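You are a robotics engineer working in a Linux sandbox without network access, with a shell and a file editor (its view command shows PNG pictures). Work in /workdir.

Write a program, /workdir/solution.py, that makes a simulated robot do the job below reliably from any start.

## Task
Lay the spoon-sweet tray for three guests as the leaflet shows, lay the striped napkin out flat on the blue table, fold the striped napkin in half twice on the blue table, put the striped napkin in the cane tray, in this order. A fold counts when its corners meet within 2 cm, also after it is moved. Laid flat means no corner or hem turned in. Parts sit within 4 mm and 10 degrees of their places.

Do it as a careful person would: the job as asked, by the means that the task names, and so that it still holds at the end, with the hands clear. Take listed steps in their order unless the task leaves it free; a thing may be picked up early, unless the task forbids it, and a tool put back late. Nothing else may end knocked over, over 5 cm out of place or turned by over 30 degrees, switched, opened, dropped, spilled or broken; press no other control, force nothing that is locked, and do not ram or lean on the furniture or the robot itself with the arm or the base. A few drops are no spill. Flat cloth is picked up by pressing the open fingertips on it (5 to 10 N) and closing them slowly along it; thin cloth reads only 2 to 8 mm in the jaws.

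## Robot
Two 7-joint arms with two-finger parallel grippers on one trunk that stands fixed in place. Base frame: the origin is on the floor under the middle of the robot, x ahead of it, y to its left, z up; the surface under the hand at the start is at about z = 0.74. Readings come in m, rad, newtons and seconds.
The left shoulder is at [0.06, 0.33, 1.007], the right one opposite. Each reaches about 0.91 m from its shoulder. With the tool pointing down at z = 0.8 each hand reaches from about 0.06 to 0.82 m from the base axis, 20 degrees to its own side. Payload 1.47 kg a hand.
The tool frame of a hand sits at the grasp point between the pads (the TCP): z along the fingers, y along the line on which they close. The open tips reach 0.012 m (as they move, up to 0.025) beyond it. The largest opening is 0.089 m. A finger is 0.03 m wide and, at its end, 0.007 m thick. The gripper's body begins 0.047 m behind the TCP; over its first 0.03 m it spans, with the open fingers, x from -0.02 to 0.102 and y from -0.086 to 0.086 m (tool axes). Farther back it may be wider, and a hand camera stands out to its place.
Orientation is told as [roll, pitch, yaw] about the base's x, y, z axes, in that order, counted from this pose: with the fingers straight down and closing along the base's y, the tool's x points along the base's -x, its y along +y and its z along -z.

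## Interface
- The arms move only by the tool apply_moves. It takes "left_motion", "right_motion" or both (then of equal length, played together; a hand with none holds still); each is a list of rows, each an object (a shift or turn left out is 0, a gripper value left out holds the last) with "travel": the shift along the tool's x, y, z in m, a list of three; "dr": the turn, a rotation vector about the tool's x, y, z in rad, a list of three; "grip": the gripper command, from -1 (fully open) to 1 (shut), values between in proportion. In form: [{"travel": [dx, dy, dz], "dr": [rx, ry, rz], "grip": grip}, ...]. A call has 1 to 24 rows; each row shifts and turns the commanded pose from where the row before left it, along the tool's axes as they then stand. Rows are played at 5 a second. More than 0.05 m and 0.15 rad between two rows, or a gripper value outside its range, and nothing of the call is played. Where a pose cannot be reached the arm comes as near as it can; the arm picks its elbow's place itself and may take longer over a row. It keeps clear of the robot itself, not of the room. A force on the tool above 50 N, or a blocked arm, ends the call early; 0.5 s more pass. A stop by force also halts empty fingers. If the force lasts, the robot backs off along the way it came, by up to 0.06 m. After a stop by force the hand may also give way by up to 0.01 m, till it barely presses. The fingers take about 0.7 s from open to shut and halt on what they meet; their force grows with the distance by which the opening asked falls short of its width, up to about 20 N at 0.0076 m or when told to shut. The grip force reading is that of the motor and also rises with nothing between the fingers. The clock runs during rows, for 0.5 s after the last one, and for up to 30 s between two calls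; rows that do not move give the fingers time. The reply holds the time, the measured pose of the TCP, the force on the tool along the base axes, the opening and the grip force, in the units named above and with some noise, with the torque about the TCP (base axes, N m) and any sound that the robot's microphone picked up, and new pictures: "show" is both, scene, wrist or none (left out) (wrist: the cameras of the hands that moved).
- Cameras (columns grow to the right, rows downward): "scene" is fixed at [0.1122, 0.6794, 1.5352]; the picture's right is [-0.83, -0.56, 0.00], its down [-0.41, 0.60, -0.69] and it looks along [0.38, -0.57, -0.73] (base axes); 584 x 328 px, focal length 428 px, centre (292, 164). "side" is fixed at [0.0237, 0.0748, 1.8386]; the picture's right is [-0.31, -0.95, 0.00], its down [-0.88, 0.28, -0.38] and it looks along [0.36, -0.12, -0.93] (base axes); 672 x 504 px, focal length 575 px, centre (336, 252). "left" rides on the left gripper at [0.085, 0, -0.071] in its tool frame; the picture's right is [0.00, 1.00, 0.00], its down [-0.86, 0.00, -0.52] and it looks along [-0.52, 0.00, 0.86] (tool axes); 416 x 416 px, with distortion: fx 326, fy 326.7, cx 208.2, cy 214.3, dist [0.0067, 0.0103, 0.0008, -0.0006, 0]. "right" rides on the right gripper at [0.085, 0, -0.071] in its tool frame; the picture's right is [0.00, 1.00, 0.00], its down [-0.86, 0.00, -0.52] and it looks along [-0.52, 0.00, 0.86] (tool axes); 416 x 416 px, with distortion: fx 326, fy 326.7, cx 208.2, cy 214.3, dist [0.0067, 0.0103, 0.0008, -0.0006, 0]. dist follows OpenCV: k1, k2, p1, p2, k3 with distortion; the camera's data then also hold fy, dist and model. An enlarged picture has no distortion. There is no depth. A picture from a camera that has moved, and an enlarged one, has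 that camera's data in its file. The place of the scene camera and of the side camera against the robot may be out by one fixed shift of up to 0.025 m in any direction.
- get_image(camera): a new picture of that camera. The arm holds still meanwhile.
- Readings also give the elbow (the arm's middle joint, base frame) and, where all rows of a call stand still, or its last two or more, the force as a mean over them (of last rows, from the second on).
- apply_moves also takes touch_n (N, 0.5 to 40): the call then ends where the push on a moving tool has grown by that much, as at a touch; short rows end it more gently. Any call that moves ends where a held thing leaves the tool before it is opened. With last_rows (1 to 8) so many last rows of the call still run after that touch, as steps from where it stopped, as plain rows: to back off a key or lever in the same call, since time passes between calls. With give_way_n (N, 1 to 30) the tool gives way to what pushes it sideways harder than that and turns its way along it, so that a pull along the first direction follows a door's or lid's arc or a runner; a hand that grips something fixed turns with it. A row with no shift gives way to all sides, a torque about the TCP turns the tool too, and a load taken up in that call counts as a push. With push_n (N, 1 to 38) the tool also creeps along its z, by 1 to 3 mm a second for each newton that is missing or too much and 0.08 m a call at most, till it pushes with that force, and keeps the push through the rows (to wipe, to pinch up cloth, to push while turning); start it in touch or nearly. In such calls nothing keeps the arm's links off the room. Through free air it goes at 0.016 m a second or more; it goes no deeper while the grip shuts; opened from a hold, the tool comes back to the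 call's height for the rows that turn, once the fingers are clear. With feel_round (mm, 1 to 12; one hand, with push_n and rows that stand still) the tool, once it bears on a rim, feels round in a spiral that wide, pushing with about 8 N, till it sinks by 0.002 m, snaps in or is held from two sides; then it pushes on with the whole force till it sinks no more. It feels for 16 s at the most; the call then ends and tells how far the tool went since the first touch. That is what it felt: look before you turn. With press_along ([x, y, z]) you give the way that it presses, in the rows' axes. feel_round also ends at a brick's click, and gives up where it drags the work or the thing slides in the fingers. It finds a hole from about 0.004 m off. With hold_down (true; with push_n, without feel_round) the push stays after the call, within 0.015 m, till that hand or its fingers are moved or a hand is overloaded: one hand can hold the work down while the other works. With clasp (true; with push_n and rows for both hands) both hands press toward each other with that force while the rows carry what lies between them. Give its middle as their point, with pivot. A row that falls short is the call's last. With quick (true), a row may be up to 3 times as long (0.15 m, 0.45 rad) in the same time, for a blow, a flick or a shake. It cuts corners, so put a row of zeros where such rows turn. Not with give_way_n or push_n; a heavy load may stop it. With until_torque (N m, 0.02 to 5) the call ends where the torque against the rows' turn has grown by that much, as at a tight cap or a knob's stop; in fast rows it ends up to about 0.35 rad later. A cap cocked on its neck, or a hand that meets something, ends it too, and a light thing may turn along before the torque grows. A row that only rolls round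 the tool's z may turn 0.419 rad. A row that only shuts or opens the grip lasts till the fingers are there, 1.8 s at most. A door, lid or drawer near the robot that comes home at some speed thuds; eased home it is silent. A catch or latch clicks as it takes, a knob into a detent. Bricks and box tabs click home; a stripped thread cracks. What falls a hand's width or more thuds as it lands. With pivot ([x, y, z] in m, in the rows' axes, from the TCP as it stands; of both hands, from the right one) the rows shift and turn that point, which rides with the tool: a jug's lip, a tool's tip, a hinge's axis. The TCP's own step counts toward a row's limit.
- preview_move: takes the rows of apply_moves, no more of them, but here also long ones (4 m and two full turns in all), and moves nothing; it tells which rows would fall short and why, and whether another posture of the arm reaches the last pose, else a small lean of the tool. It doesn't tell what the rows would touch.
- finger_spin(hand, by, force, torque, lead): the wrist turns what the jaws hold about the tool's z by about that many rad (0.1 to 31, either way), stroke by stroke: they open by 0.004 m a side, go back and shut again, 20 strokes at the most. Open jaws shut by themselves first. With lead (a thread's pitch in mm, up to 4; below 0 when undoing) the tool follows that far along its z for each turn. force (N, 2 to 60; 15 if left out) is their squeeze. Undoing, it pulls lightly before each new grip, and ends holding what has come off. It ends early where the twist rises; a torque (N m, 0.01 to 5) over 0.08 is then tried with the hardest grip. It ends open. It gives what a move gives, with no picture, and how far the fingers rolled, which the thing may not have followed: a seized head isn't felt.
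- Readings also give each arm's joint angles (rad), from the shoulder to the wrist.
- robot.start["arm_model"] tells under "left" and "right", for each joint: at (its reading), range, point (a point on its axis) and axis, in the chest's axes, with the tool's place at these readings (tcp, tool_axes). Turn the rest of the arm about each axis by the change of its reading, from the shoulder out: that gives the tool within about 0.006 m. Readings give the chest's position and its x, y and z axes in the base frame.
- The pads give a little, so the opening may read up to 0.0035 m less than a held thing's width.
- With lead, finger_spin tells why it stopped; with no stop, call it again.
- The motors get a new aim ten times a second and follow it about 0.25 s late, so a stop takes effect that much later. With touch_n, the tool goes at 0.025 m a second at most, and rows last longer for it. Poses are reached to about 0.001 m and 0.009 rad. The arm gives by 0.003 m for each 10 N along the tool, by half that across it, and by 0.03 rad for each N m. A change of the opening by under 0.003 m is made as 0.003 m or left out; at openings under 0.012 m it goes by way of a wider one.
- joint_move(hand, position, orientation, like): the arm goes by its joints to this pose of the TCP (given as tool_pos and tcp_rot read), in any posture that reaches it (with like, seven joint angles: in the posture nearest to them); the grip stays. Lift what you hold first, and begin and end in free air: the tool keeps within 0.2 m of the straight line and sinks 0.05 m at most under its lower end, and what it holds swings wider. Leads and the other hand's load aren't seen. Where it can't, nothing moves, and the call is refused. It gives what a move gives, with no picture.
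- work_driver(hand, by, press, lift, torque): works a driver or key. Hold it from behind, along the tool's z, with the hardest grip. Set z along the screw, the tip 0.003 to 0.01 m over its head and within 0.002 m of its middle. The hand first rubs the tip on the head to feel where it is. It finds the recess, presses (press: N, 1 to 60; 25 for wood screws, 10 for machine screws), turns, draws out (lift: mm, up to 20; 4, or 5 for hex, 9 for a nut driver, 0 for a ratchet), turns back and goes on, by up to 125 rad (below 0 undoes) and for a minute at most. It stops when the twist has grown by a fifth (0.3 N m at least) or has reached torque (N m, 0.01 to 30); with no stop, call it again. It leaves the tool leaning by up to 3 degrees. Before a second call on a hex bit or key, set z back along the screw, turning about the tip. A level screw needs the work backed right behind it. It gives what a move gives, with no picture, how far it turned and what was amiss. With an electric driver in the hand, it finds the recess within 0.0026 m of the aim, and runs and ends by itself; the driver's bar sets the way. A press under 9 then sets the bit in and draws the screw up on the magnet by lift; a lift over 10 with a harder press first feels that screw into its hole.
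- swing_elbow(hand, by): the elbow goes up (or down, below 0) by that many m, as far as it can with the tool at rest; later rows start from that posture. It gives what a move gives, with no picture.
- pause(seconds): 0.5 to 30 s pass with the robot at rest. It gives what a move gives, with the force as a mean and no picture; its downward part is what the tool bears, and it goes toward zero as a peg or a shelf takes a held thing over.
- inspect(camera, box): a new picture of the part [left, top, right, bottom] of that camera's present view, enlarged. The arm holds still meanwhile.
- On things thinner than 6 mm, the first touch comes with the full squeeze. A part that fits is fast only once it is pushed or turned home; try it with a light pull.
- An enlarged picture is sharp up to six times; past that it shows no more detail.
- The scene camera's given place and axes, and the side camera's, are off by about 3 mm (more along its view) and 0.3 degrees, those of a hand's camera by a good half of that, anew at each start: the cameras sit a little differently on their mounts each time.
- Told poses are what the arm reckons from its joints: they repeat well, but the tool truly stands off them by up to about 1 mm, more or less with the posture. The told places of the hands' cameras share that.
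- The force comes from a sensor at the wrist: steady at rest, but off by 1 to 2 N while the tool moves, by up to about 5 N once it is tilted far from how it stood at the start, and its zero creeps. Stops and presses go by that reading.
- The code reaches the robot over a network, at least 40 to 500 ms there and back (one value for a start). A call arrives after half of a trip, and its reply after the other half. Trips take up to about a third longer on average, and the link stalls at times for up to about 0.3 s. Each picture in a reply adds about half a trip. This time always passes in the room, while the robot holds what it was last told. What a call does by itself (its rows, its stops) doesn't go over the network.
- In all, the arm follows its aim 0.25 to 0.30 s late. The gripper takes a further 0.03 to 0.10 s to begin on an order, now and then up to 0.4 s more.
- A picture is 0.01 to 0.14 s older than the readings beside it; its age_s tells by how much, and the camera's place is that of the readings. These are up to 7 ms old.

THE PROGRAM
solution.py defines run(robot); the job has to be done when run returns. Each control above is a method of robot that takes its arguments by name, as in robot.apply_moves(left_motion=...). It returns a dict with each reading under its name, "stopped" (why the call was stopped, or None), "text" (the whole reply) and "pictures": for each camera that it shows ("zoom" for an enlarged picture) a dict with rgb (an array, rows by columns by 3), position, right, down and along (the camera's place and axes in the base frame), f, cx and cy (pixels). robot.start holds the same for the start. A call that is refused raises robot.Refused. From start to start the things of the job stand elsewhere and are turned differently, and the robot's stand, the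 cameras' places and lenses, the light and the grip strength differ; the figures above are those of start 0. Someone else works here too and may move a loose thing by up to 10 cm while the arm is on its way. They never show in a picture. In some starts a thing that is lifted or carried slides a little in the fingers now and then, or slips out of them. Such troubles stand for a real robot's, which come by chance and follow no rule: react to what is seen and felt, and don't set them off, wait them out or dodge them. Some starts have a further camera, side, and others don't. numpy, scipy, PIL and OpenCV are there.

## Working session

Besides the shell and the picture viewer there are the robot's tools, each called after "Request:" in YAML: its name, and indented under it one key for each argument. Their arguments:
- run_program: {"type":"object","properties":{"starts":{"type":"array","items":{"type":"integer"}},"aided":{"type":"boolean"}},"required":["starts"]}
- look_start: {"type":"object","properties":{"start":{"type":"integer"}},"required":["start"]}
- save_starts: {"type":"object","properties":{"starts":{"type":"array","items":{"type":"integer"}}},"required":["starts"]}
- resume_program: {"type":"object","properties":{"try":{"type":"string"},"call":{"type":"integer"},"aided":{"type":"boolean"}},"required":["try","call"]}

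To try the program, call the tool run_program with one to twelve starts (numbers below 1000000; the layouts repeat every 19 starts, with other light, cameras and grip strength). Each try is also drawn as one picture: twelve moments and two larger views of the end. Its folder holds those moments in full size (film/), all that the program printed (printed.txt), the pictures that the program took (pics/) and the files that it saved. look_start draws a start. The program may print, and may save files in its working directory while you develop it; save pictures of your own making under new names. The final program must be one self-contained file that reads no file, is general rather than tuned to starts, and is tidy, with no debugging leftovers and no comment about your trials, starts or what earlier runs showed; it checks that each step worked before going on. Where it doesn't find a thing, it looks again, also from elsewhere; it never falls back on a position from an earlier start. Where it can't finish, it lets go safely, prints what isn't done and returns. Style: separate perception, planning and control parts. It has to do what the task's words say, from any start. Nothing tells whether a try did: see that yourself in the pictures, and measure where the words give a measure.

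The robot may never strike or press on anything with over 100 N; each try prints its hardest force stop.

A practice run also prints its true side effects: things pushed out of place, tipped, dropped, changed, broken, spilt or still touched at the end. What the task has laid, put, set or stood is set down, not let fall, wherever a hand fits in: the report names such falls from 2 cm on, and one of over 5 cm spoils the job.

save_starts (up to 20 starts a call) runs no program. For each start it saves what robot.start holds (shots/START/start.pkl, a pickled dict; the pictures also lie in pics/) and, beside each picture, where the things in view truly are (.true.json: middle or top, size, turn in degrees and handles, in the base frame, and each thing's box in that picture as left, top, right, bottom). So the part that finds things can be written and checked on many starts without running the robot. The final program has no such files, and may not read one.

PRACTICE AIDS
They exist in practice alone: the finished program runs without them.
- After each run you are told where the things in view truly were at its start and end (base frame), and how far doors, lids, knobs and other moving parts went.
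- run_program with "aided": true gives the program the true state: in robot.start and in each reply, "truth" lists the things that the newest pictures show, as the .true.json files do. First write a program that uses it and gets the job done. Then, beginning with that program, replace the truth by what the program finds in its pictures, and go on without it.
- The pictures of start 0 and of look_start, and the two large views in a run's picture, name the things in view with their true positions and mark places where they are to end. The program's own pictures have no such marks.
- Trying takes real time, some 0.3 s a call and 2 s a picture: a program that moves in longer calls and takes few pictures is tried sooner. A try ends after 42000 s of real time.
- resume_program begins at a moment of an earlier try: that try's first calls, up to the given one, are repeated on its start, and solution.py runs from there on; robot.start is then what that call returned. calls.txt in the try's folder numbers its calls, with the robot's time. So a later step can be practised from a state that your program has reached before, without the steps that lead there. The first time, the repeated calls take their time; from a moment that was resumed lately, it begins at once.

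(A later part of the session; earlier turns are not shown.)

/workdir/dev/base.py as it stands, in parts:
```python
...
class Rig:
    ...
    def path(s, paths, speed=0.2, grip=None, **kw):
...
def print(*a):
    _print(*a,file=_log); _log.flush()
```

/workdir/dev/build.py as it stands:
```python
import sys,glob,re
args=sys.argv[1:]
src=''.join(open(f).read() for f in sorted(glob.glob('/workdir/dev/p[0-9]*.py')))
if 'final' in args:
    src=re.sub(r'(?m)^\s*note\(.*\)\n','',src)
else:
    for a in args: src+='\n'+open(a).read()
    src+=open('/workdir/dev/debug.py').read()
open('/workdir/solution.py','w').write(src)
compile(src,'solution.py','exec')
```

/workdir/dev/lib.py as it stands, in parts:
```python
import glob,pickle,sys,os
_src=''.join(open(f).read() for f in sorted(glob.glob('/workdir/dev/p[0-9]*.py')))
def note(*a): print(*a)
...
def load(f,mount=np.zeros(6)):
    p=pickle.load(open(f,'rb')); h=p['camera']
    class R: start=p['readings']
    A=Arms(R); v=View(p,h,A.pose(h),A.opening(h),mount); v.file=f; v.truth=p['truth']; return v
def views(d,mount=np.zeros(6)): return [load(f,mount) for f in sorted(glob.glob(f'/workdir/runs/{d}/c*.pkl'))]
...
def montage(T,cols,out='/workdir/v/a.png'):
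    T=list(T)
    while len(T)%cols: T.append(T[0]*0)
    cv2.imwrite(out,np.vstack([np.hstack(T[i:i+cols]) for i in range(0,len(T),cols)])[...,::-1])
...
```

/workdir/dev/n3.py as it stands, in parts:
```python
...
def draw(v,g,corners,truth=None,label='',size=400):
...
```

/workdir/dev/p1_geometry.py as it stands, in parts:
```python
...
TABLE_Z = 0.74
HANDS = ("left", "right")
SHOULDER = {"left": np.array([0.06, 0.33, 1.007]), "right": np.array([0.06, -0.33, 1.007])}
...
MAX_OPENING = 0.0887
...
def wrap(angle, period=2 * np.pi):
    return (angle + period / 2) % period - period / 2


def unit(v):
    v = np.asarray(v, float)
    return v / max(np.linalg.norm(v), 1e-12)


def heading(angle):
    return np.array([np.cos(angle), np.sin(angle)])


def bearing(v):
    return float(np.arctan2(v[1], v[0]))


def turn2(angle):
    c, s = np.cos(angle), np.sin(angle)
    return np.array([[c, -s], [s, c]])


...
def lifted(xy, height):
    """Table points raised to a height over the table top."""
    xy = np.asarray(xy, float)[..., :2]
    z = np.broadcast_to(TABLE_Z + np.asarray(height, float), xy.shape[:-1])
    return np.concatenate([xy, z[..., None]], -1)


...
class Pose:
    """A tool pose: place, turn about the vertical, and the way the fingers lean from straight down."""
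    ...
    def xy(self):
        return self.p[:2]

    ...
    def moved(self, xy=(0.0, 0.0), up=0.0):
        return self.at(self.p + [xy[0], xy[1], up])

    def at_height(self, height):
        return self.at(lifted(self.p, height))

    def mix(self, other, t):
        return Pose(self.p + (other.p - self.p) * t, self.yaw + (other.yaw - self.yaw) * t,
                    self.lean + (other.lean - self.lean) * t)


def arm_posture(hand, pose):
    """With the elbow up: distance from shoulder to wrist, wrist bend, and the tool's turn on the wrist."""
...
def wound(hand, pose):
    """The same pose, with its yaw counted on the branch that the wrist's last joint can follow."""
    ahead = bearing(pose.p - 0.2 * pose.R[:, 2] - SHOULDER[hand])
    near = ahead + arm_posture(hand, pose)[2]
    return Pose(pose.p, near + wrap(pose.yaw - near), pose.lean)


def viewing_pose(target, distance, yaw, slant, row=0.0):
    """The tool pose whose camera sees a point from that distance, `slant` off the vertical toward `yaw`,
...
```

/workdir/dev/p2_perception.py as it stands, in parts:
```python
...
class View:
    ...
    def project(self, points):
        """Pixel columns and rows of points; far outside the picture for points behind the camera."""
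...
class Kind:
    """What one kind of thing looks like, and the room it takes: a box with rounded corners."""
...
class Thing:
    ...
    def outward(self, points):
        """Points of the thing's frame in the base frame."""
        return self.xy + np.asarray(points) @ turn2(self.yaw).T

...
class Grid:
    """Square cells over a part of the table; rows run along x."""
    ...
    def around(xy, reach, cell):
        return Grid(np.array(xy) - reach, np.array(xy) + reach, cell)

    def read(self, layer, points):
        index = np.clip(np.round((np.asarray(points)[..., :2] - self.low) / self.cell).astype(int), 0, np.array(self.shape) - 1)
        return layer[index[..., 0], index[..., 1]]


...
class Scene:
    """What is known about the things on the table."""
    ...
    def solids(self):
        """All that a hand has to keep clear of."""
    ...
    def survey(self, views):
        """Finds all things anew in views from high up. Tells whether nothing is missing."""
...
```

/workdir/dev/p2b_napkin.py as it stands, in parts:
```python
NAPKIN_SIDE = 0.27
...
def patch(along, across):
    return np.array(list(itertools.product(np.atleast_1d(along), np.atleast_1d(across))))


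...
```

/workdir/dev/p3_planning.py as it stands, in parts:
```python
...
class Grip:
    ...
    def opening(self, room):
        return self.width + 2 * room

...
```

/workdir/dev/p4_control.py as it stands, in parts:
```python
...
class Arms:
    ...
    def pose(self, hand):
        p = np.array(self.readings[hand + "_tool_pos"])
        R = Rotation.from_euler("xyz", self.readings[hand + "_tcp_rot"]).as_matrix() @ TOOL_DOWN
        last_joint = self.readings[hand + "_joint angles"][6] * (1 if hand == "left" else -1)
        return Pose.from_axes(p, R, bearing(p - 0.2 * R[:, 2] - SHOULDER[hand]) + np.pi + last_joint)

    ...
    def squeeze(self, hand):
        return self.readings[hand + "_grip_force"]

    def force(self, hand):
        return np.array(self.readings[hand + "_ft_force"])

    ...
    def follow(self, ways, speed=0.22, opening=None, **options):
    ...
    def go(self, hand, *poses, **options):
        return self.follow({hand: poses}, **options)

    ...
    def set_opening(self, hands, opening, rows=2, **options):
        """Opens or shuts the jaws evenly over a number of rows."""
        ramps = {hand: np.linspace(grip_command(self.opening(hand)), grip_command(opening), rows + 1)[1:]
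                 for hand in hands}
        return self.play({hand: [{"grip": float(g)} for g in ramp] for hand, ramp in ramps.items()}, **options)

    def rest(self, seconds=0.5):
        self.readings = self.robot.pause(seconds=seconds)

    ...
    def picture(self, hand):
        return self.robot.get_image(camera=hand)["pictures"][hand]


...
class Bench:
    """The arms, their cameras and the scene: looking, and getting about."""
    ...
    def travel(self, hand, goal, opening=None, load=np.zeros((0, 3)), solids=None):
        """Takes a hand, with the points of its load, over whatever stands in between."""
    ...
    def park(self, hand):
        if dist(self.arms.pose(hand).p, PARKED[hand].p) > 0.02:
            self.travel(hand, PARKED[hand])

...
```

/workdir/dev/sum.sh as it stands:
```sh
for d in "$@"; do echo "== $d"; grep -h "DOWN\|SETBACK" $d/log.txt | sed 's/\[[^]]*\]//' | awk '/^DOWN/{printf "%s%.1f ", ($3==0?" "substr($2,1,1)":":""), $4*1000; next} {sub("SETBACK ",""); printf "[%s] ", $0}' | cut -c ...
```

```bash
cd /workdir; export OMP_NUM_THREADS=1; cat >> dev/p2b_napkin.py <<'E'


FLAT_NAPKIN = Kind("napkin", (NAPKIN_SIDE / 2, NAPKIN_SIDE / 2), 0.0, 0.002, period=np.pi / 2)
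E
cat > dev/p3b_napkin.py <<'E'


SIDE = {"left": 1, "right": -1}


def outline(kind, count=14):
    """Points round a square kind's edge, in its own frame."""
    steps = np.linspace(-1, 1, count)
    return np.array([point for s in steps for side in (-1, 1) for point in ((s, side), (side, s))]) * kind.half


def plan_site(table, solids):
    """Where the napkin lies flat with most room round it and in reach of both hands, and the room it has there."""
    grid, best = Grid((0.3, -0.5), (0.7, 0.3), 0.005), None
    for yaw in np.arange(-0.4, 0.7, 0.05):
        site = Thing(FLAT_NAPKIN, np.zeros(2), yaw)
        edge = grid.xy[:, :, None] + site.outward(outline(FLAT_NAPKIN))
        room = 0.02 - table.gap(edge).max(-1)
        for solid in solids:
            gap = np.minimum(solid.gap(edge).min(-1), site.gap(solid.xy - grid.xy))
            room = np.minimum(room, gap - 0.25 * min(max(solid.lift + solid.kind.height - 0.04, 0), 0.12))
        reach = np.ones(grid.shape)
        for hand, end in itertools.product(HANDS, (-1, 1)):
            out = np.linalg.norm(grid.xy + site.outward((end * 0.13, SIDE[hand] * 0.13)) - SHOULDER[hand][:2], axis=-1)
            reach = np.minimum(reach, np.minimum(0.71 - out, out - 0.24))
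        merit = np.minimum(room, 0.045) + 0.05 * room + 0.25 * np.minimum(reach, 0.06) - (reach < 0) - 0.01 * abs(yaw)
        cell = np.unravel_index(merit.argmax(), grid.shape)
        if best is None or merit[cell] > best[0]:
            best = merit[cell], Thing(FLAT_NAPKIN, grid.xy[cell], yaw), room[cell]
    return best[1:]


def close_view_pose(hand, spot, distance, slant=0.1, turn=np.pi):
    return viewing_pose(lifted(spot, 0), distance, bearing(spot - SHOULDER[hand][:2]) + turn, slant, 0.1)
E
cat > dev/xlib.py <<'E'

import pickle as _p
def variant(robot):
    return VAR[round(float(robot.start['pictures']['scene']['position'][0]), 4)]
class X:
    def __init__(s, robot):
        s.robot = robot; s.bench = Bench(robot); s.arms = s.bench.arms; s.scene = s.bench.scene; robot.tag = 'cloth'
    def snap(s, hand, name):
        v = s.bench.look(hand); n = [t for t in s.robot.truth or [] if t['name'] == 'striped napkin']
        if n: s.C = np.array(n[0]['own_corners']); s.centre = np.array(n[0]['centre'][:2]); s.open = n[0]['lies_open']
        note('SNAP', name, s.robot.n, hand, *([s.open, np.round((s.C[:, 2] - 0.74) * 1000)] if n else []))
        return v
    def look(s, hand, spot, distance, name, **kw):
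        s.bench.travel(hand, close_view_pose(hand, np.array(spot[:2]), distance, **kw), MAX_OPENING)
        return s.snap(hand, name)
    def choose(s, hand, xy, yaw, later=()):
        def margin(y):
            first = wound(hand, Pose(lifted(xy, 0.025), y)); m = [np.pi - abs(arm_posture(hand, first)[2] - np.pi)]
            for p, turn in later:
                q = Pose(p, first.yaw + turn); m.append(np.pi - abs(arm_posture(hand, q)[2] - np.pi) if abs(wound(hand, q).yaw - q.yaw) < 1 else -1)
            return min(m)
        return wound(hand, Pose(lifted(xy, 0.025), max((yaw, yaw + np.pi), key=margin)))
    def pinch(s, poses, opening=0.03, push=6, rows=8):
        A = s.arms
        for h, P in poses.items(): s.bench.travel(h, P.at_height(0.07), opening)
        A.follow({h: [P.at_height(0.031)] for h, P in poses.items()}, speed=0.12)
        for h, P in poses.items(): A.go(h, P.at_height(0.015), speed=0.02, touch_n=2)
        for k in range(4):
            todo = [h for h in poses if k == 0 or A.squeeze(h) < 10]
            if todo: A.set_opening(todo, 0.0, rows=rows if k == 0 else 3, push_n=push)
        note('PINCH', {h: A.opening(h) for h in poses})
        return all(A.opening(h) > 0.0007 for h in poses)
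    def hang(s, site, way, turns, spans=(0.2, 0.27)):
        """turns: final tool yaws"""
        A = s.arms; start = site.outward((-way * 0.15, 0)); u = heading(site.yaw + np.pi / 2)
        def at(span, h, where=start, height=0.32): return Pose(lifted(where + SIDE[h] * span / 2 * u, height), turns[h], lean[h])
        lean = {h: np.zeros(2) for h in HANDS}
        if way < 0: lean = {h: 0.35 * heading(site.yaw) for h in HANDS}
        now = {h: A.pose(h) for h in HANDS}; span = spans[0]
        mid = (now['left'].xy + now['right'].xy) / 2; d = now['left'].xy - now['right'].xy; a0 = bearing(d); da = wrap(bearing(u) - a0); s0 = np.linalg.norm(d)
        ways = {h: [] for h in HANDS}
        for t in np.linspace(0, 1, 6)[1:]:
            for h in HANDS:
                P = now[h].mix(at(span, h), t); hh = now[h].height + (0.32 - now[h].height) * np.sin(t * np.pi / 2)
                ways[h].append(P.at(lifted(mid + (start - mid) * t + SIDE[h] * (s0 + (span - s0) * t) / 2 * heading(a0 + da * t), hh)))
        A.follow(ways, speed=0.18)
        A.rest(0.5); f0 = (A.force('right') - A.force('left'))[:2] @ u / 2
        while span < spans[1]:
            span += 0.008
            A.follow({h: [at(span, h)] for h in HANDS})
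            f = (A.force('right') - A.force('left'))[:2] @ u / 2 - f0
            if f > 0.8: break
        note('SPAN', span, f)
        return span - 0.004
    def lay(s, site, way, turns, span, inset, height=0.029):
        A = s.arms; u = heading(site.yaw + np.pi / 2)
        def at(h, x, z): return Pose(lifted(site.outward((way * x, 0)) + SIDE[h] * span / 2 * u, z), turns[h])
        A.follow({h: [at(h, -0.14, 0.27), at(h, 0.09, 0.05), at(h, 0.135 - inset, height)] for h in HANDS}, speed=0.15)
    def clear(s, up=0.08):
        s.arms.follow({h: [s.arms.pose(h).moved(up=up)] for h in HANDS}, speed=0.12)
E
cat > dev/xa.py <<'E'
DRAG = [('right', 1.57, 0.045), ('right', 1.0, 0.045), ('right', 1.0, 0.14), ('right', 2.0, 0.14), ('left', 0.0, 0.045), ('left', -0.5, 0.14), ('left', 0.2, 0.16), ('right', 0.5, 0.1)]
# closing axis angle from the held edge toward the body, inset along, inset across, opening, release push
PIN = [(-0.785, 0.010, 0.010, 0.03, 4), (-0.785, 0.010, 0.010, 0.03, 0), (0.785, 0.009, 0.009, 0.04, 0), (1.571, 0.013, 0.004, 0.03, 0),
       (0.0, 0.004, 0.013, 0.03, 0), (1.571, 0.013, 0.02, 0.026, 4), (0.785, 0.003, 0.003, 0.03, 0), (0.0, 0.02, 0.013, 0.026, 4)]
def run(robot):
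    x = X(robot); B, A, S = x.bench, x.arms, x.scene; V = variant(robot); note('VARIANT', V)
    B.survey()
    site, room = plan_site(S.table, S.solids()); note('SITE', site.xy, site.yaw, room)
    first, delta, height = DRAG[V]; second = HANDS[first == 'left']
    x.look('right', (0.47, -0.15), 0.45, 'start')
    x.look('right', x.C[0], 0.22, 'c0a', slant=0.25); x.look('right', x.C[0], 0.22, 'c0b', slant=-0.1)
    if first == 'left': B.park('right')
    c0 = x.C[0, :2]; e = unit(c0 - x.centre)
    P = x.choose(first, c0 - 0.007 * e, bearing(e), [(lifted(site.outward((0, SIDE[first] * 0.13)), 0.1), -SIDE[first] * 1.2)])
    if not x.pinch({first: P}, 0.036): return
    x.snap(first, 'pinch0')
    d = turn2(delta) @ e
    for length in (0.1, 0.15, 0.2):
        A.go(first, Pose(lifted(P.xy + d * length, height), P.yaw - SIDE[first] * 0.6), speed=0.12)
        x.look(second, x.C[3], 0.27, 'drag%.2f' % length, slant=0.25)
    c3 = x.C[3, :2]; a = unit(A.pose(first).xy - c3); u = heading(site.yaw + np.pi / 2)
    turn = wrap(bearing(-SIDE[second] * u) - bearing(a))
    Q = x.choose(second, c3 + 0.005 * a, bearing(a) + np.pi / 2, [(lifted(site.outward((0, SIDE[second] * 0.13)), 0.1), turn)])
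    if not x.pinch({second: Q}, 0.036): x.snap(second, 'miss3'); return
    x.snap(second, 'pinch3')
    way = -1 if first == 'right' else 1
    turns = {first: P.yaw - SIDE[first] * 1.2, second: Q.yaw + turn}
    span = x.hang(site, way, turns); x.snap(first, 'hang')
    x.lay(site, way, turns, span, 0.01); A.set_opening(HANDS, 0.03, rows=4); x.clear(); B.park('left')
    x.look('right', site.xy, 0.45, 'pass1')
    if x.open < 0.6: return
    ang, ia, ib, w, push = PIN[V]
    for rep in range(2):
        pair = (1, 2) if rep == 0 else (0, 3)
        if rep == 1 and x.open < 0.93: break
        way = -way; iL, iR = sorted(pair, key=lambda i: -x.C[i, 1]); K = {'left': x.C[iL, :2], 'right': x.C[iR, :2]}
        uu = unit(K['left'] - K['right']); body = turn2(np.pi / 2) @ uu * way; turn = wrap(bearing(u) - bearing(uu)); poses = {}
        for h in HANDS:
            a = -SIDE[h] * uu; closing = np.cos(ang) * a + np.sin(ang) * body
            poses[h] = x.choose(h, K[h] + ia * a + ib * body, bearing(closing) + np.pi / 2, [(lifted(site.outward((e * 0.13, SIDE[h] * 0.13)), 0.1), turn) for e in (-1, 1)])
        B.travel('right', poses['right'].at_height(0.1), w)
        ok = x.pinch(poses, w); x.snap('left', 'pinL'); x.snap('right', 'pinR')
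        if not ok: return
        turns = {h: poses[h].yaw + turn for h in HANDS}
        span = x.hang(site, way, turns, (0.21, 0.27)); x.snap('right', 'hang2')
        x.lay(site, way, turns, span, ib); x.snap('right', 'down2')
        if push:
            for h in HANDS: A.go(h, A.pose(h).at_height(0.015), speed=0.02, touch_n=2)
            A.set_opening(HANDS, w, rows=6, push_n=push)
        else: A.set_opening(HANDS, w, rows=4)
        x.snap('right', 'open2'); x.clear(); B.park('left')
        x.look('right', site.xy, 0.45, 'pass%d' % (rep + 2))
E
cat > dev/mk.sh <<'E'
#!/bin/bash
# mk.sh experiment.py start... : variant i goes to the i-th start
cd /workdir; f=$1; shift
python3 - "$@" <<'P'
import sys,pickle
V={round(float(pickle.load(open(f'/workdir/shots/{s}/start.pkl','rb'))['pictures']['scene']['position'][0]),4):i for i,s in enumerate(sys.argv[1:])}
assert len(V)==len(sys.argv)-1
open('/workdir/dev/_var.py','w').write(f'VAR = {V}\n')
P
python3 dev/build.py dev/_var.py dev/xlib.py dev/$f
E
chmod +x dev/mk.sh; sed -i "s#sorted(glob.glob('/workdir/dev/p\[0-9\]\*.py'))#sorted(glob.glob('/workdir/dev/p[0-9]*.py'),key=lambda f:f.replace('_','0'))#" dev/build.py dev/lib.py; grep -n "glob.glob('/workdir/dev" dev/build.py dev/lib.py; dev/mk.sh xa.py 3 22 41 60 79 98 10 17; python3 - <<'E'
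import sys,time; sys.path.insert(0,'dev')
from lib import *
for d in ('011_start117','015_start131','015_start143'):
    S=Scene(); S.survey(views(d)[:10]); t=time.time(); s,r=plan_site(S.table,S.solids()); print(s.xy,s.yaw,r,time.time()-t, S.table.xy,S.table.kind.half,S.table.yaw)
E
```

```text
dev/build.py:3:src=''.join(open(f).read() for f in sorted(glob.glob('/workdir/dev/p[0-9]*.py'),key=lambda f:f.replace('_','0')))
dev/lib.py:2:_src=''.join(open(f).read() for f in sorted(glob.glob('/workdir/dev/p[0-9]*.py'),key=lambda f:f.replace('_','0')))
[ 0.515 -0.115] 0.09999999999999987 0.021883361435482706 26.367763996124268 [0.602 0.052] [0.318 0.7  ] -0.0
[ 0.455 -0.165] -0.10000000000000009 0.04357170494066198 27.486141204833984 [0.556 0.   ] [0.7   0.376] 1.5707963267948966
[ 0.52 -0.2 ] 0.5499999999999997 0.02785196243676302 27.423359394073486 [ 0.5531 -0.0003] [0.6981 0.3762] 1.5639936812644526
```

```bash
cd /workdir; export OMP_NUM_THREADS=1; python3 - <<'E'
p=open('dev/p3b_napkin.py').read()
a=p.index('def outline'); b=p.index('def close_view_pose')
p=p[:a]+'''def plan_site(table, solids):
    """Where the napkin lies flat with most room round it and in reach of both hands, and the room it has there."""
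    ground, grid = Grid((0.05, -0.75), (0.95, 0.55), 0.002), Grid((0.3, -0.5), (0.7, 0.3), 0.004)
    free = 0.02 - table.gap(ground.xy)
    for solid in solids:
        free = np.minimum(free, solid.gap(ground.xy) - 0.25 * np.clip(solid.lift + solid.kind.height - 0.04, 0, 0.12))
    steps, best = np.linspace(-0.5, 0.5, 14) * NAPKIN_SIDE, None
    for yaw in np.arange(-0.4, 0.7, 0.05):
        site = Thing(FLAT_NAPKIN, np.zeros(2), yaw)
        room = ground.read(free, grid.xy[:, :, None] + site.outward(patch(steps, steps))).min(-1)
        reach = np.ones(grid.shape)
        for hand, end in itertools.product(HANDS, (-1, 1)):
            out = np.linalg.norm(grid.xy + site.outward((end * 0.13, SIDE[hand] * 0.13)) - SHOULDER[hand][:2], axis=-1)
            reach = np.minimum(reach, np.minimum(0.71 - out, out - 0.24))
        merit = np.minimum(room, 0.045) + 0.05 * room + 0.25 * np.minimum(reach, 0.06) - (reach < 0) - 0.01 * abs(yaw)
        cell = np.unravel_index(merit.argmax(), grid.shape)
        if best is None or merit[cell] > best[0]:
            best = merit[cell], Thing(FLAT_NAPKIN, grid.xy[cell], yaw), room[cell]
    return best[1:]


'''+p[b:]
open('dev/p3b_napkin.py','w').write(p)
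E
dev/mk.sh xa.py 3 22 41 60 79 98 10 17; python3 - <<'E'
import sys,time; sys.path.insert(0,'dev')
from lib import *
for d in ('011_start117',):
    S=Scene(); S.survey(views(d)[:10]); t=time.time(); s,r=plan_site(S.table,S.solids()); print(s.xy,s.yaw,r,time.time()-t, S.table.xy,S.table.kind.half,S.table.yaw)
E
```

```text
[ 0.508 -0.112] 0.1499999999999998 0.022565757607595865 2.198560953140259 [0.602 0.052] [0.318 0.7  ] -0.0
```

Request:
run_program:
  starts: [3,22,41,60,79,98,10,17]
  aided: true

```text
start 3: the program ran to its end; ended at 104 s after 50 calls; force stops 0; side effects: ss napkin is still touched; picture: runs/017_start3/film.png
truly, at the start (base frame, m): serving tray middle [0.547, 0.307, 0.761], turned 179.0 degrees; guest glass middle [0.61, 0.615, 0.778], turned 96.0 degrees; sweet dish middle [0.35, 0.436, 0.756], turned -75.0 degrees; sweet fork middle [0.354, 0.165, 0.8], turned -87.0 degrees; guest glass middle [0.472, 0.483, 0.778], turned -132.0 degrees; sweet dish middle [0.442, 0.066, 0.756], turned 164.0 degrees; sweet fork middle [0.355, 0.141, 0.8], turned -87.0 degrees; guest glass middle [0.466, 0.592, 0.778], turned 16.0 degrees; sweet dish middle [0.344, 0.267, 0.756], turned 86.0 degrees; sweet fork middle [0.362, 0.117, 0.8], turned -87.0 degrees; fig sweet jar middle [0.541, 0.13, 0.774], turned 20.0 degrees; striped napkin middle [0.555, -0.143, 0.757], its own corners [[0.453, -0.093, 0.741], [0.492, -0.126, 0.74], [0.652, -0.169, 0.741], [0.611, -0.056, 0.744]], 31% lying open; blue table top [0.655, 0.05, 0.74], turned 90.0 degrees; cane tray top [0.518, -0.403, 0.745], turned 58.0 degrees; fork block middle [0.358, 0.141, 0.757], turned -87.0 degrees
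truly, at the end (base frame, m): serving tray middle [0.547, 0.307, 0.761], turned 179.0 degrees; guest glass middle [0.61, 0.615, 0.778], turned 96.0 degrees; sweet dish middle [0.35, 0.436, 0.756], turned -75.0 degrees; sweet fork middle [0.354, 0.165, 0.8], turned -87.0 degrees; guest glass middle [0.472, 0.483, 0.778], turned -132.0 degrees; sweet dish middle [0.442, 0.066, 0.756], turned 164.0 degrees; sweet fork middle [0.355, 0.141, 0.8], turned -87.0 degrees; guest glass middle [0.466, 0.592, 0.778], turned 16.0 degrees; sweet dish middle [0.344, 0.267, 0.756], turned 86.0 degrees; sweet fork middle [0.362, 0.117, 0.8], turned -87.0 degrees; fig sweet jar middle [0.541, 0.13, 0.774], turned 20.0 degrees; striped napkin middle [0.509, -0.184, 0.753], its own corners [[0.365, -0.276, 0.761], [0.46, -0.153, 0.741], [0.649, -0.167, 0.741], [0.481, -0.068, 0.74]], 42% lying open; blue table top [0.655, 0.05, 0.74], turned 90.0 degrees; cane tray top [0.518, -0.403, 0.745], turned 58.0 degrees; cane tray middle [0.518, -0.403, 0.751], turned -122.0 degrees; fork block middle [0.358, 0.141, 0.757], turned -87.0 degrees

start 22: the program ran to its end; ended at 155 s after 53 calls; force stops 0; side effects: ss napkin is still touched; picture: runs/017_start22/film.png
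truly, at the start (base frame, m): serving tray middle [0.547, 0.307, 0.761], turned 179.0 degrees; guest glass middle [0.61, 0.615, 0.778], turned 96.0 degrees; sweet dish middle [0.35, 0.436, 0.756], turned -75.0 degrees; sweet fork middle [0.354, 0.165, 0.8], turned -87.0 degrees; guest glass middle [0.472, 0.483, 0.778], turned -132.0 degrees; sweet dish middle [0.442, 0.066, 0.756], turned 164.0 degrees; sweet fork middle [0.355, 0.141, 0.8], turned -87.0 degrees; guest glass middle [0.466, 0.592, 0.778], turned 16.0 degrees; sweet dish middle [0.344, 0.267, 0.756], turned 86.0 degrees; sweet fork middle [0.362, 0.117, 0.8], turned -87.0 degrees; fig sweet jar middle [0.541, 0.13, 0.774], turned 20.0 degrees; striped napkin middle [0.555, -0.143, 0.757], its own corners [[0.453, -0.093, 0.741], [0.492, -0.126, 0.74], [0.652, -0.169, 0.741], [0.611, -0.056, 0.744]], 31% lying open; blue table top [0.655, 0.05, 0.74], turned 90.0 degrees; cane tray top [0.518, -0.403, 0.745], turned 58.0 degrees; fork block middle [0.358, 0.141, 0.757], turned -87.0 degrees; leaflet middle [0.847, 0.203, 0.873], turned -81.0 degrees
truly, at the end (base frame, m): serving tray middle [0.547, 0.307, 0.761], turned 179.0 degrees; guest glass middle [0.61, 0.615, 0.778], turned 96.0 degrees; sweet dish middle [0.35, 0.436, 0.756], turned -75.0 degrees; sweet fork middle [0.354, 0.165, 0.8], turned -87.0 degrees; guest glass middle [0.472, 0.483, 0.778], turned -132.0 degrees; sweet dish middle [0.442, 0.066, 0.756], turned 164.0 degrees; sweet fork middle [0.355, 0.141, 0.8], turned -87.0 degrees; guest glass middle [0.466, 0.592, 0.778], turned 16.0 degrees; sweet dish middle [0.344, 0.267, 0.756], turned 86.0 degrees; sweet fork middle [0.362, 0.117, 0.8], turned -87.0 degrees; fig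 sweet jar middle [0.541, 0.13, 0.774], turned 20.0 degrees; striped napkin middle [0.455, -0.161, 0.753], its own corners [[0.282, -0.2, 0.761], [0.437, -0.137, 0.741], [0.599, -0.171, 0.741], [0.464, -0.036, 0.74]], 45% lying open; blue table top [0.655, 0.05, 0.74], turned 90.0 degrees; cane tray top [0.518, -0.403, 0.745], turned 58.0 degrees; fork block middle [0.358, 0.141, 0.757], turned -87.0 degrees; cane tray middle [0.518, -0.403, 0.751], turned -122.0 degrees

start 41: the program ran to its end; ended at 240 s after 97 calls; force stops 0; side effects: none; picture: runs/017_start41/film.png
truly, at the start (base frame, m): serving tray middle [0.547, 0.307, 0.761], turned 179.0 degrees; guest glass middle [0.61, 0.615, 0.778], turned 96.0 degrees; sweet dish middle [0.35, 0.436, 0.756], turned -75.0 degrees; sweet fork middle [0.354, 0.165, 0.8], turned -87.0 degrees; guest glass middle [0.472, 0.483, 0.778], turned -132.0 degrees; sweet dish middle [0.442, 0.066, 0.756], turned 164.0 degrees; sweet fork middle [0.355, 0.141, 0.8], turned -87.0 degrees; guest glass middle [0.466, 0.592, 0.778], turned 16.0 degrees; sweet dish middle [0.344, 0.267, 0.756], turned 86.0 degrees; sweet fork middle [0.362, 0.117, 0.8], turned -87.0 degrees; fig sweet jar middle [0.541, 0.13, 0.774], turned 20.0 degrees; striped napkin middle [0.555, -0.143, 0.757], its own corners [[0.453, -0.093, 0.741], [0.492, -0.126, 0.74], [0.652, -0.169, 0.741], [0.611, -0.056, 0.744]], 31% lying open; blue table top [0.655, 0.05, 0.74], turned 90.0 degrees; cane tray top [0.518, -0.403, 0.745], turned 58.0 degrees; fork block middle [0.358, 0.141, 0.757], turned -87.0 degrees; leaflet middle [0.847, 0.203, 0.873], turned -81.0 degrees
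truly, at the end (base frame, m): serving tray middle [0.547, 0.307, 0.761], turned 179.0 degrees; guest glass middle [0.61, 0.615, 0.778], turned 96.0 degrees; sweet dish middle [0.35, 0.436, 0.756], turned -75.0 degrees; sweet fork middle [0.354, 0.165, 0.8], turned -87.0 degrees; guest glass middle [0.472, 0.483, 0.778], turned -132.0 degrees; sweet dish middle [0.442, 0.066, 0.756], turned 164.0 degrees; sweet fork middle [0.355, 0.141, 0.8], turned -87.0 degrees; guest glass middle [0.466, 0.592, 0.778], turned 16.0 degrees; sweet dish middle [0.344, 0.267, 0.756], turned 86.0 degrees; sweet fork middle [0.362, 0.117, 0.8], turned -87.0 degrees; fig sweet jar middle [0.541, 0.13, 0.774], turned 20.0 degrees; striped napkin middle [0.532, -0.113, 0.742], its own corners [[0.384, -0.227, 0.745], [0.628, -0.256, 0.741], [0.623, -0.007, 0.741], [0.427, 0.038, 0.744]], 85% lying open; blue table top [0.655, 0.05, 0.74], turned 90.0 degrees; cane tray top [0.518, -0.403, 0.745], turned 58.0 degrees; cane tray middle [0.518, -0.403, 0.751], turned -122.0 degrees; fork block middle [0.358, 0.141, 0.757], turned -87.0 degrees

start 60: the program ran to its end; ended at 199 s after 79 calls; force stops 0; side effects: ss napkin is still touched; picture: runs/017_start60/film.png
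truly, at the start (base frame, m): serving tray middle [0.547, 0.307, 0.761], turned 179.0 degrees; guest glass middle [0.61, 0.615, 0.778], turned 96.0 degrees; sweet dish middle [0.35, 0.436, 0.756], turned -75.0 degrees; sweet fork middle [0.354, 0.165, 0.8], turned -87.0 degrees; guest glass middle [0.472, 0.483, 0.778], turned -132.0 degrees; sweet dish middle [0.442, 0.066, 0.756], turned 164.0 degrees; sweet fork middle [0.355, 0.141, 0.8], turned -87.0 degrees; guest glass middle [0.466, 0.592, 0.778], turned 16.0 degrees; sweet dish middle [0.344, 0.267, 0.756], turned 86.0 degrees; sweet fork middle [0.362, 0.117, 0.8], turned -87.0 degrees; fig sweet jar middle [0.541, 0.13, 0.774], turned 20.0 degrees; striped napkin middle [0.555, -0.143, 0.757], its own corners [[0.453, -0.093, 0.741], [0.492, -0.126, 0.74], [0.652, -0.169, 0.741], [0.611, -0.056, 0.744]], 31% lying open; blue table top [0.655, 0.05, 0.74], turned 90.0 degrees; cane tray top [0.518, -0.403, 0.745], turned 58.0 degrees; fork block middle [0.358, 0.141, 0.757], turned -87.0 degrees; cane tray middle [0.518, -0.403, 0.751], turned -122.0 degrees
truly, at the end (base frame, m): serving tray middle [0.547, 0.307, 0.761], turned 179.0 degrees; guest glass middle [0.61, 0.615, 0.778], turned 96.0 degrees; sweet dish middle [0.35, 0.436, 0.756], turned -75.0 degrees; sweet fork middle [0.354, 0.165, 0.8], turned -87.0 degrees; guest glass middle [0.472, 0.483, 0.778], turned -132.0 degrees; sweet dish middle [0.442, 0.066, 0.756], turned 164.0 degrees; sweet fork middle [0.355, 0.141, 0.8], turned -87.0 degrees; guest glass middle [0.466, 0.592, 0.778], turned 16.0 degrees; sweet dish middle [0.344, 0.267, 0.756], turned 86.0 degrees; sweet fork middle [0.362, 0.117, 0.8], turned -87.0 degrees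; fig sweet jar middle [0.541, 0.13, 0.774], turned 20.0 degrees; striped napkin middle [0.478, -0.117, 0.741], its own corners [[0.337, -0.246, 0.749], [0.353, 0.005, 0.741], [0.62, 0.016, 0.74], [0.61, -0.257, 0.741]], 99% lying open; blue table top [0.655, 0.05, 0.74], turned 90.0 degrees; cane tray top [0.518, -0.403, 0.745], turned 58.0 degrees; fork block middle [0.358, 0.141, 0.757], turned -87.0 degrees; leaflet middle [0.847, 0.203, 0.873], turned -81.0 degrees

start 79: the program ran to its end; ended at 137 s after 52 calls; force stops 0; side effects: ss dish1 is still touched; ss napkin is still touched; picture: runs/017_start79/film.png
truly, at the start (base frame, m): serving tray middle [0.547, 0.307, 0.761], turned 179.0 degrees; guest glass middle [0.61, 0.614, 0.778], turned 96.0 degrees; sweet dish middle [0.35, 0.435, 0.756], turned -75.0 degrees; sweet fork middle [0.354, 0.165, 0.8], turned -88.0 degrees; guest glass middle [0.473, 0.483, 0.778], turned -132.0 degrees; sweet dish middle [0.442, 0.066, 0.756], turned 164.0 degrees; sweet fork middle [0.355, 0.141, 0.8], turned -88.0 degrees; guest glass middle [0.467, 0.592, 0.778], turned 16.0 degrees; sweet dish middle [0.344, 0.267, 0.756], turned 86.0 degrees; sweet fork middle [0.362, 0.117, 0.8], turned -88.0 degrees; fig sweet jar middle [0.541, 0.13, 0.774], turned 20.0 degrees; striped napkin middle [0.555, -0.143, 0.757], its own corners [[0.453, -0.093, 0.741], [0.492, -0.126, 0.74], [0.652, -0.17, 0.741], [0.611, -0.056, 0.744]], 31% lying open; blue table top [0.655, 0.05, 0.74], turned 90.0 degrees; cane tray top [0.518, -0.403, 0.745], turned 58.0 degrees; fork block middle [0.358, 0.141, 0.757], turned -88.0 degrees; cane tray middle [0.518, -0.403, 0.751], turned -122.0 degrees
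truly, at the end (base frame, m): serving tray middle [0.547, 0.307, 0.761], turned 179.0 degrees; guest glass middle [0.61, 0.614, 0.778], turned 96.0 degrees; sweet dish middle [0.35, 0.435, 0.756], turned -75.0 degrees; sweet fork middle [0.354, 0.165, 0.8], turned -88.0 degrees; guest glass middle [0.473, 0.483, 0.778], turned -132.0 degrees; sweet dish middle [0.461, 0.063, 0.765], turned -156.0 degrees; sweet fork middle [0.355, 0.141, 0.8], turned -88.0 degrees; guest glass middle [0.467, 0.592, 0.778], turned 16.0 degrees; sweet dish middle [0.344, 0.267, 0.756], turned 86.0 degrees; sweet fork middle [0.362, 0.117, 0.8], turned -88.0 degrees; fig sweet jar middle [0.541, 0.13, 0.774], turned 20.0 degrees; striped napkin middle [0.42, -0.084, 0.754], its own corners [[0.277, -0.003, 0.761], [0.386, -0.076, 0.741], [0.546, -0.141, 0.741], [0.485, 0.036, 0.742]], 46% lying open; blue table top [0.655, 0.05, 0.74], turned 90.0 degrees; cane tray top [0.518, -0.403, 0.745], turned 58.0 degrees; fork block middle [0.358, 0.141, 0.757], turned -88.0 degrees; leaflet middle [0.847, 0.203, 0.873], turned -81.0 degrees

start 98: the program ran to its end; ended at 110 s after 51 calls; force stops 0; side effects: ss napkin is still touched; picture: runs/017_start98/film.png
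truly, at the start (base frame, m): serving tray middle [0.547, 0.307, 0.761], turned 179.0 degrees; guest glass middle [0.61, 0.614, 0.778], turned 96.0 degrees; sweet dish middle [0.35, 0.435, 0.756], turned -75.0 degrees; sweet fork middle [0.354, 0.165, 0.8], turned -88.0 degrees; guest glass middle [0.473, 0.483, 0.778], turned -132.0 degrees; sweet dish middle [0.442, 0.066, 0.756], turned 164.0 degrees; sweet fork middle [0.355, 0.141, 0.8], turned -88.0 degrees; guest glass middle [0.467, 0.592, 0.778], turned 16.0 degrees; sweet dish middle [0.344, 0.267, 0.756], turned 86.0 degrees; sweet fork middle [0.362, 0.117, 0.8], turned -88.0 degrees; fig sweet jar middle [0.541, 0.13, 0.774], turned 20.0 degrees; striped napkin middle [0.555, -0.143, 0.757], its own corners [[0.453, -0.093, 0.741], [0.492, -0.126, 0.74], [0.652, -0.17, 0.741], [0.611, -0.056, 0.744]], 31% lying open; blue table top [0.655, 0.05, 0.74], turned 90.0 degrees; cane tray top [0.518, -0.403, 0.745], turned 58.0 degrees; fork block middle [0.358, 0.141, 0.757], turned -88.0 degrees
truly, at the end (base frame, m): serving tray middle [0.547, 0.307, 0.761], turned 179.0 degrees; guest glass middle [0.61, 0.614, 0.778], turned 96.0 degrees; sweet dish middle [0.35, 0.435, 0.756], turned -75.0 degrees; sweet fork middle [0.354, 0.165, 0.8], turned -88.0 degrees; guest glass middle [0.473, 0.483, 0.778], turned -132.0 degrees; sweet dish middle [0.442, 0.066, 0.756], turned 164.0 degrees; sweet fork middle [0.355, 0.141, 0.8], turned -88.0 degrees; guest glass middle [0.467, 0.592, 0.778], turned 16.0 degrees; sweet dish middle [0.344, 0.267, 0.756], turned 86.0 degrees; sweet fork middle [0.362, 0.117, 0.8], turned -88.0 degrees; fig sweet jar middle [0.541, 0.13, 0.774], turned 20.0 degrees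; striped napkin middle [0.436, -0.028, 0.772], its own corners [[0.341, 0.072, 0.856], [0.389, -0.02, 0.741], [0.548, -0.114, 0.741], [0.533, 0.048, 0.74]], 41% lying open; blue table top [0.655, 0.05, 0.74], turned 90.0 degrees; cane tray top [0.518, -0.403, 0.745], turned 58.0 degrees; fork block middle [0.358, 0.141, 0.757], turned -88.0 degrees; leaflet middle [0.847, 0.203, 0.873], turned -81.0 degrees

start 10: the program ran to its end; ended at 115 s after 53 calls; force stops 0; side effects: ss napkin is still touched; picture: runs/017_start10/film.png
truly, at the start (base frame, m): serving tray middle [0.49, 0.172, 0.761], turned 93.0 degrees; guest glass middle [0.345, 0.267, 0.778], turned -20.0 degrees; sweet dish middle [0.253, 0.487, 0.756], turned -87.0 degrees; sweet fork middle [0.326, 0.16, 0.8], turned -77.0 degrees; guest glass middle [0.366, 0.458, 0.778], turned -129.0 degrees; sweet dish middle [0.245, 0.258, 0.756], turned 72.0 degrees; sweet fork middle [0.332, 0.136, 0.8], turned -77.0 degrees; guest glass middle [0.669, 0.42, 0.778], turned 86.0 degrees; sweet dish middle [0.242, -0.049, 0.756], turned 64.0 degrees; sweet fork middle [0.342, 0.114, 0.8], turned -77.0 degrees; fig sweet jar middle [0.339, -0.063, 0.774], turned 80.0 degrees; striped napkin middle [0.462, -0.177, 0.755], its own corners [[0.355, -0.131, 0.741], [0.386, -0.174, 0.741], [0.557, -0.199, 0.741], [0.511, -0.081, 0.741]], 32% lying open; blue table top [0.555, 0.0, 0.74], turned 90.0 degrees; cane tray top [0.312, -0.42, 0.745], turned 85.0 degrees; fork block middle [0.334, 0.137, 0.757], turned -77.0 degrees; leaflet middle [0.756, 0.09, 0.873], turned -87.0 degrees
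truly, at the end (base frame, m): serving tray middle [0.49, 0.172, 0.761], turned 93.0 degrees; guest glass middle [0.345, 0.267, 0.778], turned -20.0 degrees; sweet dish middle [0.253, 0.487, 0.756], turned -87.0 degrees; sweet fork middle [0.326, 0.16, 0.8], turned -77.0 degrees; guest glass middle [0.366, 0.458, 0.778], turned -129.0 degrees; sweet dish middle [0.245, 0.258, 0.756], turned 72.0 degrees; sweet fork middle [0.332, 0.136, 0.8], turned -77.0 degrees; guest glass middle [0.669, 0.42, 0.778], turned 86.0 degrees; sweet dish middle [0.242, -0.049, 0.756], turned 64.0 degrees; sweet fork middle [0.342, 0.114, 0.8], turned -77.0 degrees; fig sweet jar middle [0.339, -0.063, 0.774], turned 80.0 degrees; striped napkin middle [0.276, -0.143, 0.772], its own corners [[0.163, -0.087, 0.883], [0.219, -0.143, 0.741], [0.398, -0.194, 0.741], [0.319, -0.139, 0.741]], 34% lying open; blue table top [0.555, 0.0, 0.74], turned 90.0 degrees; cane tray top [0.312, -0.42, 0.745], turned 85.0 degrees; fork block middle [0.334, 0.137, 0.757], turned -77.0 degrees; cane tray middle [0.312, -0.42, 0.751], turned -95.0 degrees

start 17: the program ran to its end; ended at 119 s after 51 calls; force stops 0; side effects: ss napkin is still touched; picture: runs/017_start17/film.png
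truly, at the start (base frame, m): serving tray middle [0.507, 0.156, 0.761], turned -95.0 degrees; guest glass middle [0.638, 0.519, 0.778], turned -131.0 degrees; sweet dish middle [0.284, 0.322, 0.756], turned -142.0 degrees; sweet fork middle [0.256, 0.06, 0.8], turned -107.0 degrees; guest glass middle [0.552, 0.442, 0.778], turned 3.0 degrees; sweet dish middle [0.427, 0.437, 0.756], turned -121.0 degrees; sweet fork middle [0.249, 0.037, 0.8], turned -107.0 degrees; guest glass middle [0.383, 0.543, 0.778], turned 5.0 degrees; sweet dish middle [0.269, 0.227, 0.756], turned 175.0 degrees; sweet fork middle [0.247, 0.013, 0.8], turned -107.0 degrees; fig sweet jar middle [0.368, 0.13, 0.774], turned 1.0 degrees; striped napkin middle [0.403, -0.171, 0.755], its own corners [[0.322, -0.084, 0.741], [0.347, -0.138, 0.741], [0.49, -0.233, 0.741], [0.5, -0.122, 0.741]], 31% lying open; blue table top [0.555, 0.0, 0.74], turned 90.0 degrees; cane tray top [0.396, -0.445, 0.745], turned 76.0 degrees; fork block middle [0.251, 0.036, 0.757], turned -107.0 degrees; leaflet middle [0.745, 0.095, 0.873], turned -90.0 degrees
truly, at the end (base frame, m): serving tray middle [0.507, 0.156, 0.761], turned -95.0 degrees; guest glass middle [0.638, 0.519, 0.778], turned -131.0 degrees; sweet dish middle [0.284, 0.322, 0.756], turned -142.0 degrees; sweet fork middle [0.256, 0.06, 0.8], turned -107.0 degrees; guest glass middle [0.552, 0.442, 0.778], turned 3.0 degrees; sweet dish middle [0.427, 0.437, 0.756], turned -121.0 degrees; sweet fork middle [0.249, 0.037, 0.8], turned -107.0 degrees; guest glass middle [0.383, 0.543, 0.778], turned 5.0 degrees; sweet dish middle [0.269, 0.227, 0.756], turned 175.0 degrees; sweet fork middle [0.247, 0.013, 0.8], turned -107.0 degrees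; fig sweet jar middle [0.368, 0.13, 0.774], turned 1.0 degrees; striped napkin middle [0.259, -0.075, 0.763], its own corners [[0.132, -0.025, 0.816], [0.203, -0.055, 0.741], [0.367, -0.151, 0.741], [0.349, -0.052, 0.74]], 33% lying open; blue table top [0.555, 0.0, 0.74], turned 90.0 degrees; cane tray top [0.396, -0.445, 0.745], turned 76.0 degrees; fork block middle [0.251, 0.036, 0.757], turned -107.0 degrees; cane tray middle [0.396, -0.445, 0.751], turned -104.0 degrees
```

```bash
cd /workdir; export OMP_NUM_THREADS=1; cat > dev/snaps.py <<'E'
# snaps.py cols size run:name[,name] ...   name may end in ! for the raw picture; top views otherwise
import sys,re; sys.path.insert(0,'/workdir/dev')
from lib import *
from n3 import draw
cols,size=int(sys.argv[1]),int(sys.argv[2]); T=[]
for a in sys.argv[3:]:
    pat,names=a.split(':')
    for d in sorted(glob.glob(f'/workdir/runs/{pat}'),key=lambda s:int(s.split('start')[-1].split('_')[0])):
        S=[l.split()[1:3] for l in open(d+'/log.txt') if l.startswith('SNAP')]
        for name in names.split(','):
            for nm,n in [s for s in S if re.fullmatch(name.rstrip('!'),s[0])] if not name.rstrip('!').isdigit() else [('',name.rstrip('!'))]:
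                v=load(f'{d}/c{int(n):03d}.pkl'); t=[t for t in v.truth or [] if t['name']=='striped napkin']; lab=d.split('start')[-1]+' '+nm+' #'+n
                if name.endswith('!'):
                    o=cv2.resize(v.picture['rgb'],(size,size),interpolation=cv2.INTER_AREA); cv2.putText(o,lab,(3,13),0,0.42,(255,255,0),1)
                    for i,p in enumerate(t[0]['own_corners'] if t else []): cv2.circle(o,tuple((v.project(p)*size/416).astype(int).tolist()),3,(0,255,0),1)
                else:
                    ax=v.axes[:,2]; c=v.eye[:2]+ax[:2]*(TABLE_Z-v.eye[2])/ax[2]; r=min(0.2,0.62*(v.eye[2]-TABLE_Z))
                    if t and r==0.2: c=t[0]['centre'][:2]
                    o=draw(v,Grid.around(c,r,r/200),[],t[0] if t else None,lab,size)
                T.append(o)
montage(T,min(cols,len(T)))
E
for d in runs/017_*; do echo $d $(grep -h "VARIANT\|PINCH\|SPAN\|Error" $d/log.txt | tr '\n' ' ') $(grep -h "SNAP pass" $d/log.txt); done; tail -22 runs/017_start3/log.txt | cut -c1-170; python3 dev/snaps.py 4 390 '017_*:drag0.20,miss3!,pinch3!'
```

```text
runs/017_start10 VARIANT 6 PINCH {'left': 0.0016} PINCH {'right': 0.0}
runs/017_start17 VARIANT 7 PINCH {'right': 0.0021} PINCH {'left': 0.0}
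runs/017_start22 VARIANT 1 PINCH {'right': 0.002} PINCH {'left': 0.0}
runs/017_start3 VARIANT 0 PINCH {'right': 0.002} PINCH {'left': 0.0}
runs/017_start41 VARIANT 2 PINCH {'right': 0.002} PINCH {'left': 0.0016} SPAN 0.264 1.05 PINCH {'left': 0.0016, 'right': 0.0036} SPAN 0.258 1.8 SNAP pass1 68 right 0.77 [5. 1. 1. 1.] SNAP pass2 97 right 0.85 [5. 1. 1. 4.]
runs/017_start60 VARIANT 3 PINCH {'right': 0.0023} PINCH {'left': 0.0013} SPAN 0.264 1.8 PINCH {'left': 0.0, 'right': 0.0} SNAP pass1 70 right 0.95 [1. 8. 1. 1.]
runs/017_start79 VARIANT 4 PINCH {'left': 0.0021} PINCH {'right': 0.0}
runs/017_start98 VARIANT 5 PINCH {'left': 0.0019} PINCH {'right': 0.0007}
PINCH {'right': 0.002}
  #36 pic right look<snap [[0.454,-0.093,0.74],[0.494,-0.126,0.741],[0.652,-0.169,0.741],[0.611,-0.056,0.745]] 0.3
SNAP pinch0 36 right 0.3 [0. 1. 1. 5.]
  #37 t85/178  R P(0.4144 -0.1863 h0.0412 y3.29 l0.00,-0.00) F[-0.1,0.0,-0.2] w0.0020 g26
  #38 t90/196 travel<look L P(0.6097 -0.0536 h0.1753 y2.53 l0.16,-0.11) F[0.1,0.0,-0.2] w0.0889 g0
  #39 pic left look<snap<look [[0.409,-0.187,0.757],[0.479,-0.137,0.741],[0.652,-0.169,0.741],[0.613,-0.053,0.743]] 0.35
SNAP drag0.10 39 left 0.35 [17.  1.  1.  3.]
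  #40 t92/201  R P(0.3935 -0.2307 h0.0446 y3.29 l-0.00,0.00) F[0.2,-0.1,0.3] w0.0020 g26
  #41 t94/210 travel<look L P(0.6091 -0.0514 h0.1762 y2.54 l0.16,-0.11) F[0.0,0.2,-0.3] w0.0889 g0
  #42 pic left look<snap<look [[0.388,-0.231,0.76],[0.476,-0.138,0.741],[0.652,-0.169,0.741],[0.532,-0.035,0.743]] 0.42
SNAP drag0.15 42 left 0.42 [20.  1.  1.  3.]
  #43 t95/217  R P(0.3707 -0.2759 h0.0455 y3.29 l0.01,-0.00) F[0.1,-0.1,0.2] w0.0020 g26
  #44 t96/222 travel<look L P(0.5291 -0.0327 h0.1754 y2.48 l0.16,-0.11) F[-0.2,-0.2,-0.4] w0.0889 g0
  #45 pic left look<snap<look [[0.365,-0.276,0.761],[0.46,-0.153,0.741],[0.649,-0.167,0.741],[0.48,-0.063,0.743]] 0.42
SNAP drag0.20 45 left 0.42 [21.  1.  1.  3.]
  #46 t99/229 travel<pinch L P(0.4783 -0.0686 h0.0705 y2.66 l0.00,-0.00) F[-0.2,-0.2,-0.5] w0.0359 g0
  #47 t100/232 pinch L P(0.4772 -0.0674 h0.0311 y2.67 l-0.00,-0.00) F[0.2,-0.1,0.4] w0.0359 g0
  #48 t101/236 pinch L P(0.4778 -0.0674 h0.0250 y2.67 l-0.00,-0.00) F[0.2,0.2,0.5] w0.0359 g0 touch
  #49 t104/247 set_opening<pinch L P(0.4784 -0.0690 h0.0247 y2.67 l0.01,-0.00) F[0.4,-0.7,5.1] w0.0000 g21
PINCH {'left': 0.0}
  #50 pic left look<snap [[0.365,-0.276,0.761],[0.46,-0.153,0.741],[0.649,-0.167,0.741],[0.481,-0.068,0.74]] 0.42
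SNAP miss3 50 left 0.42 [21.  1.  1.  0.]
```

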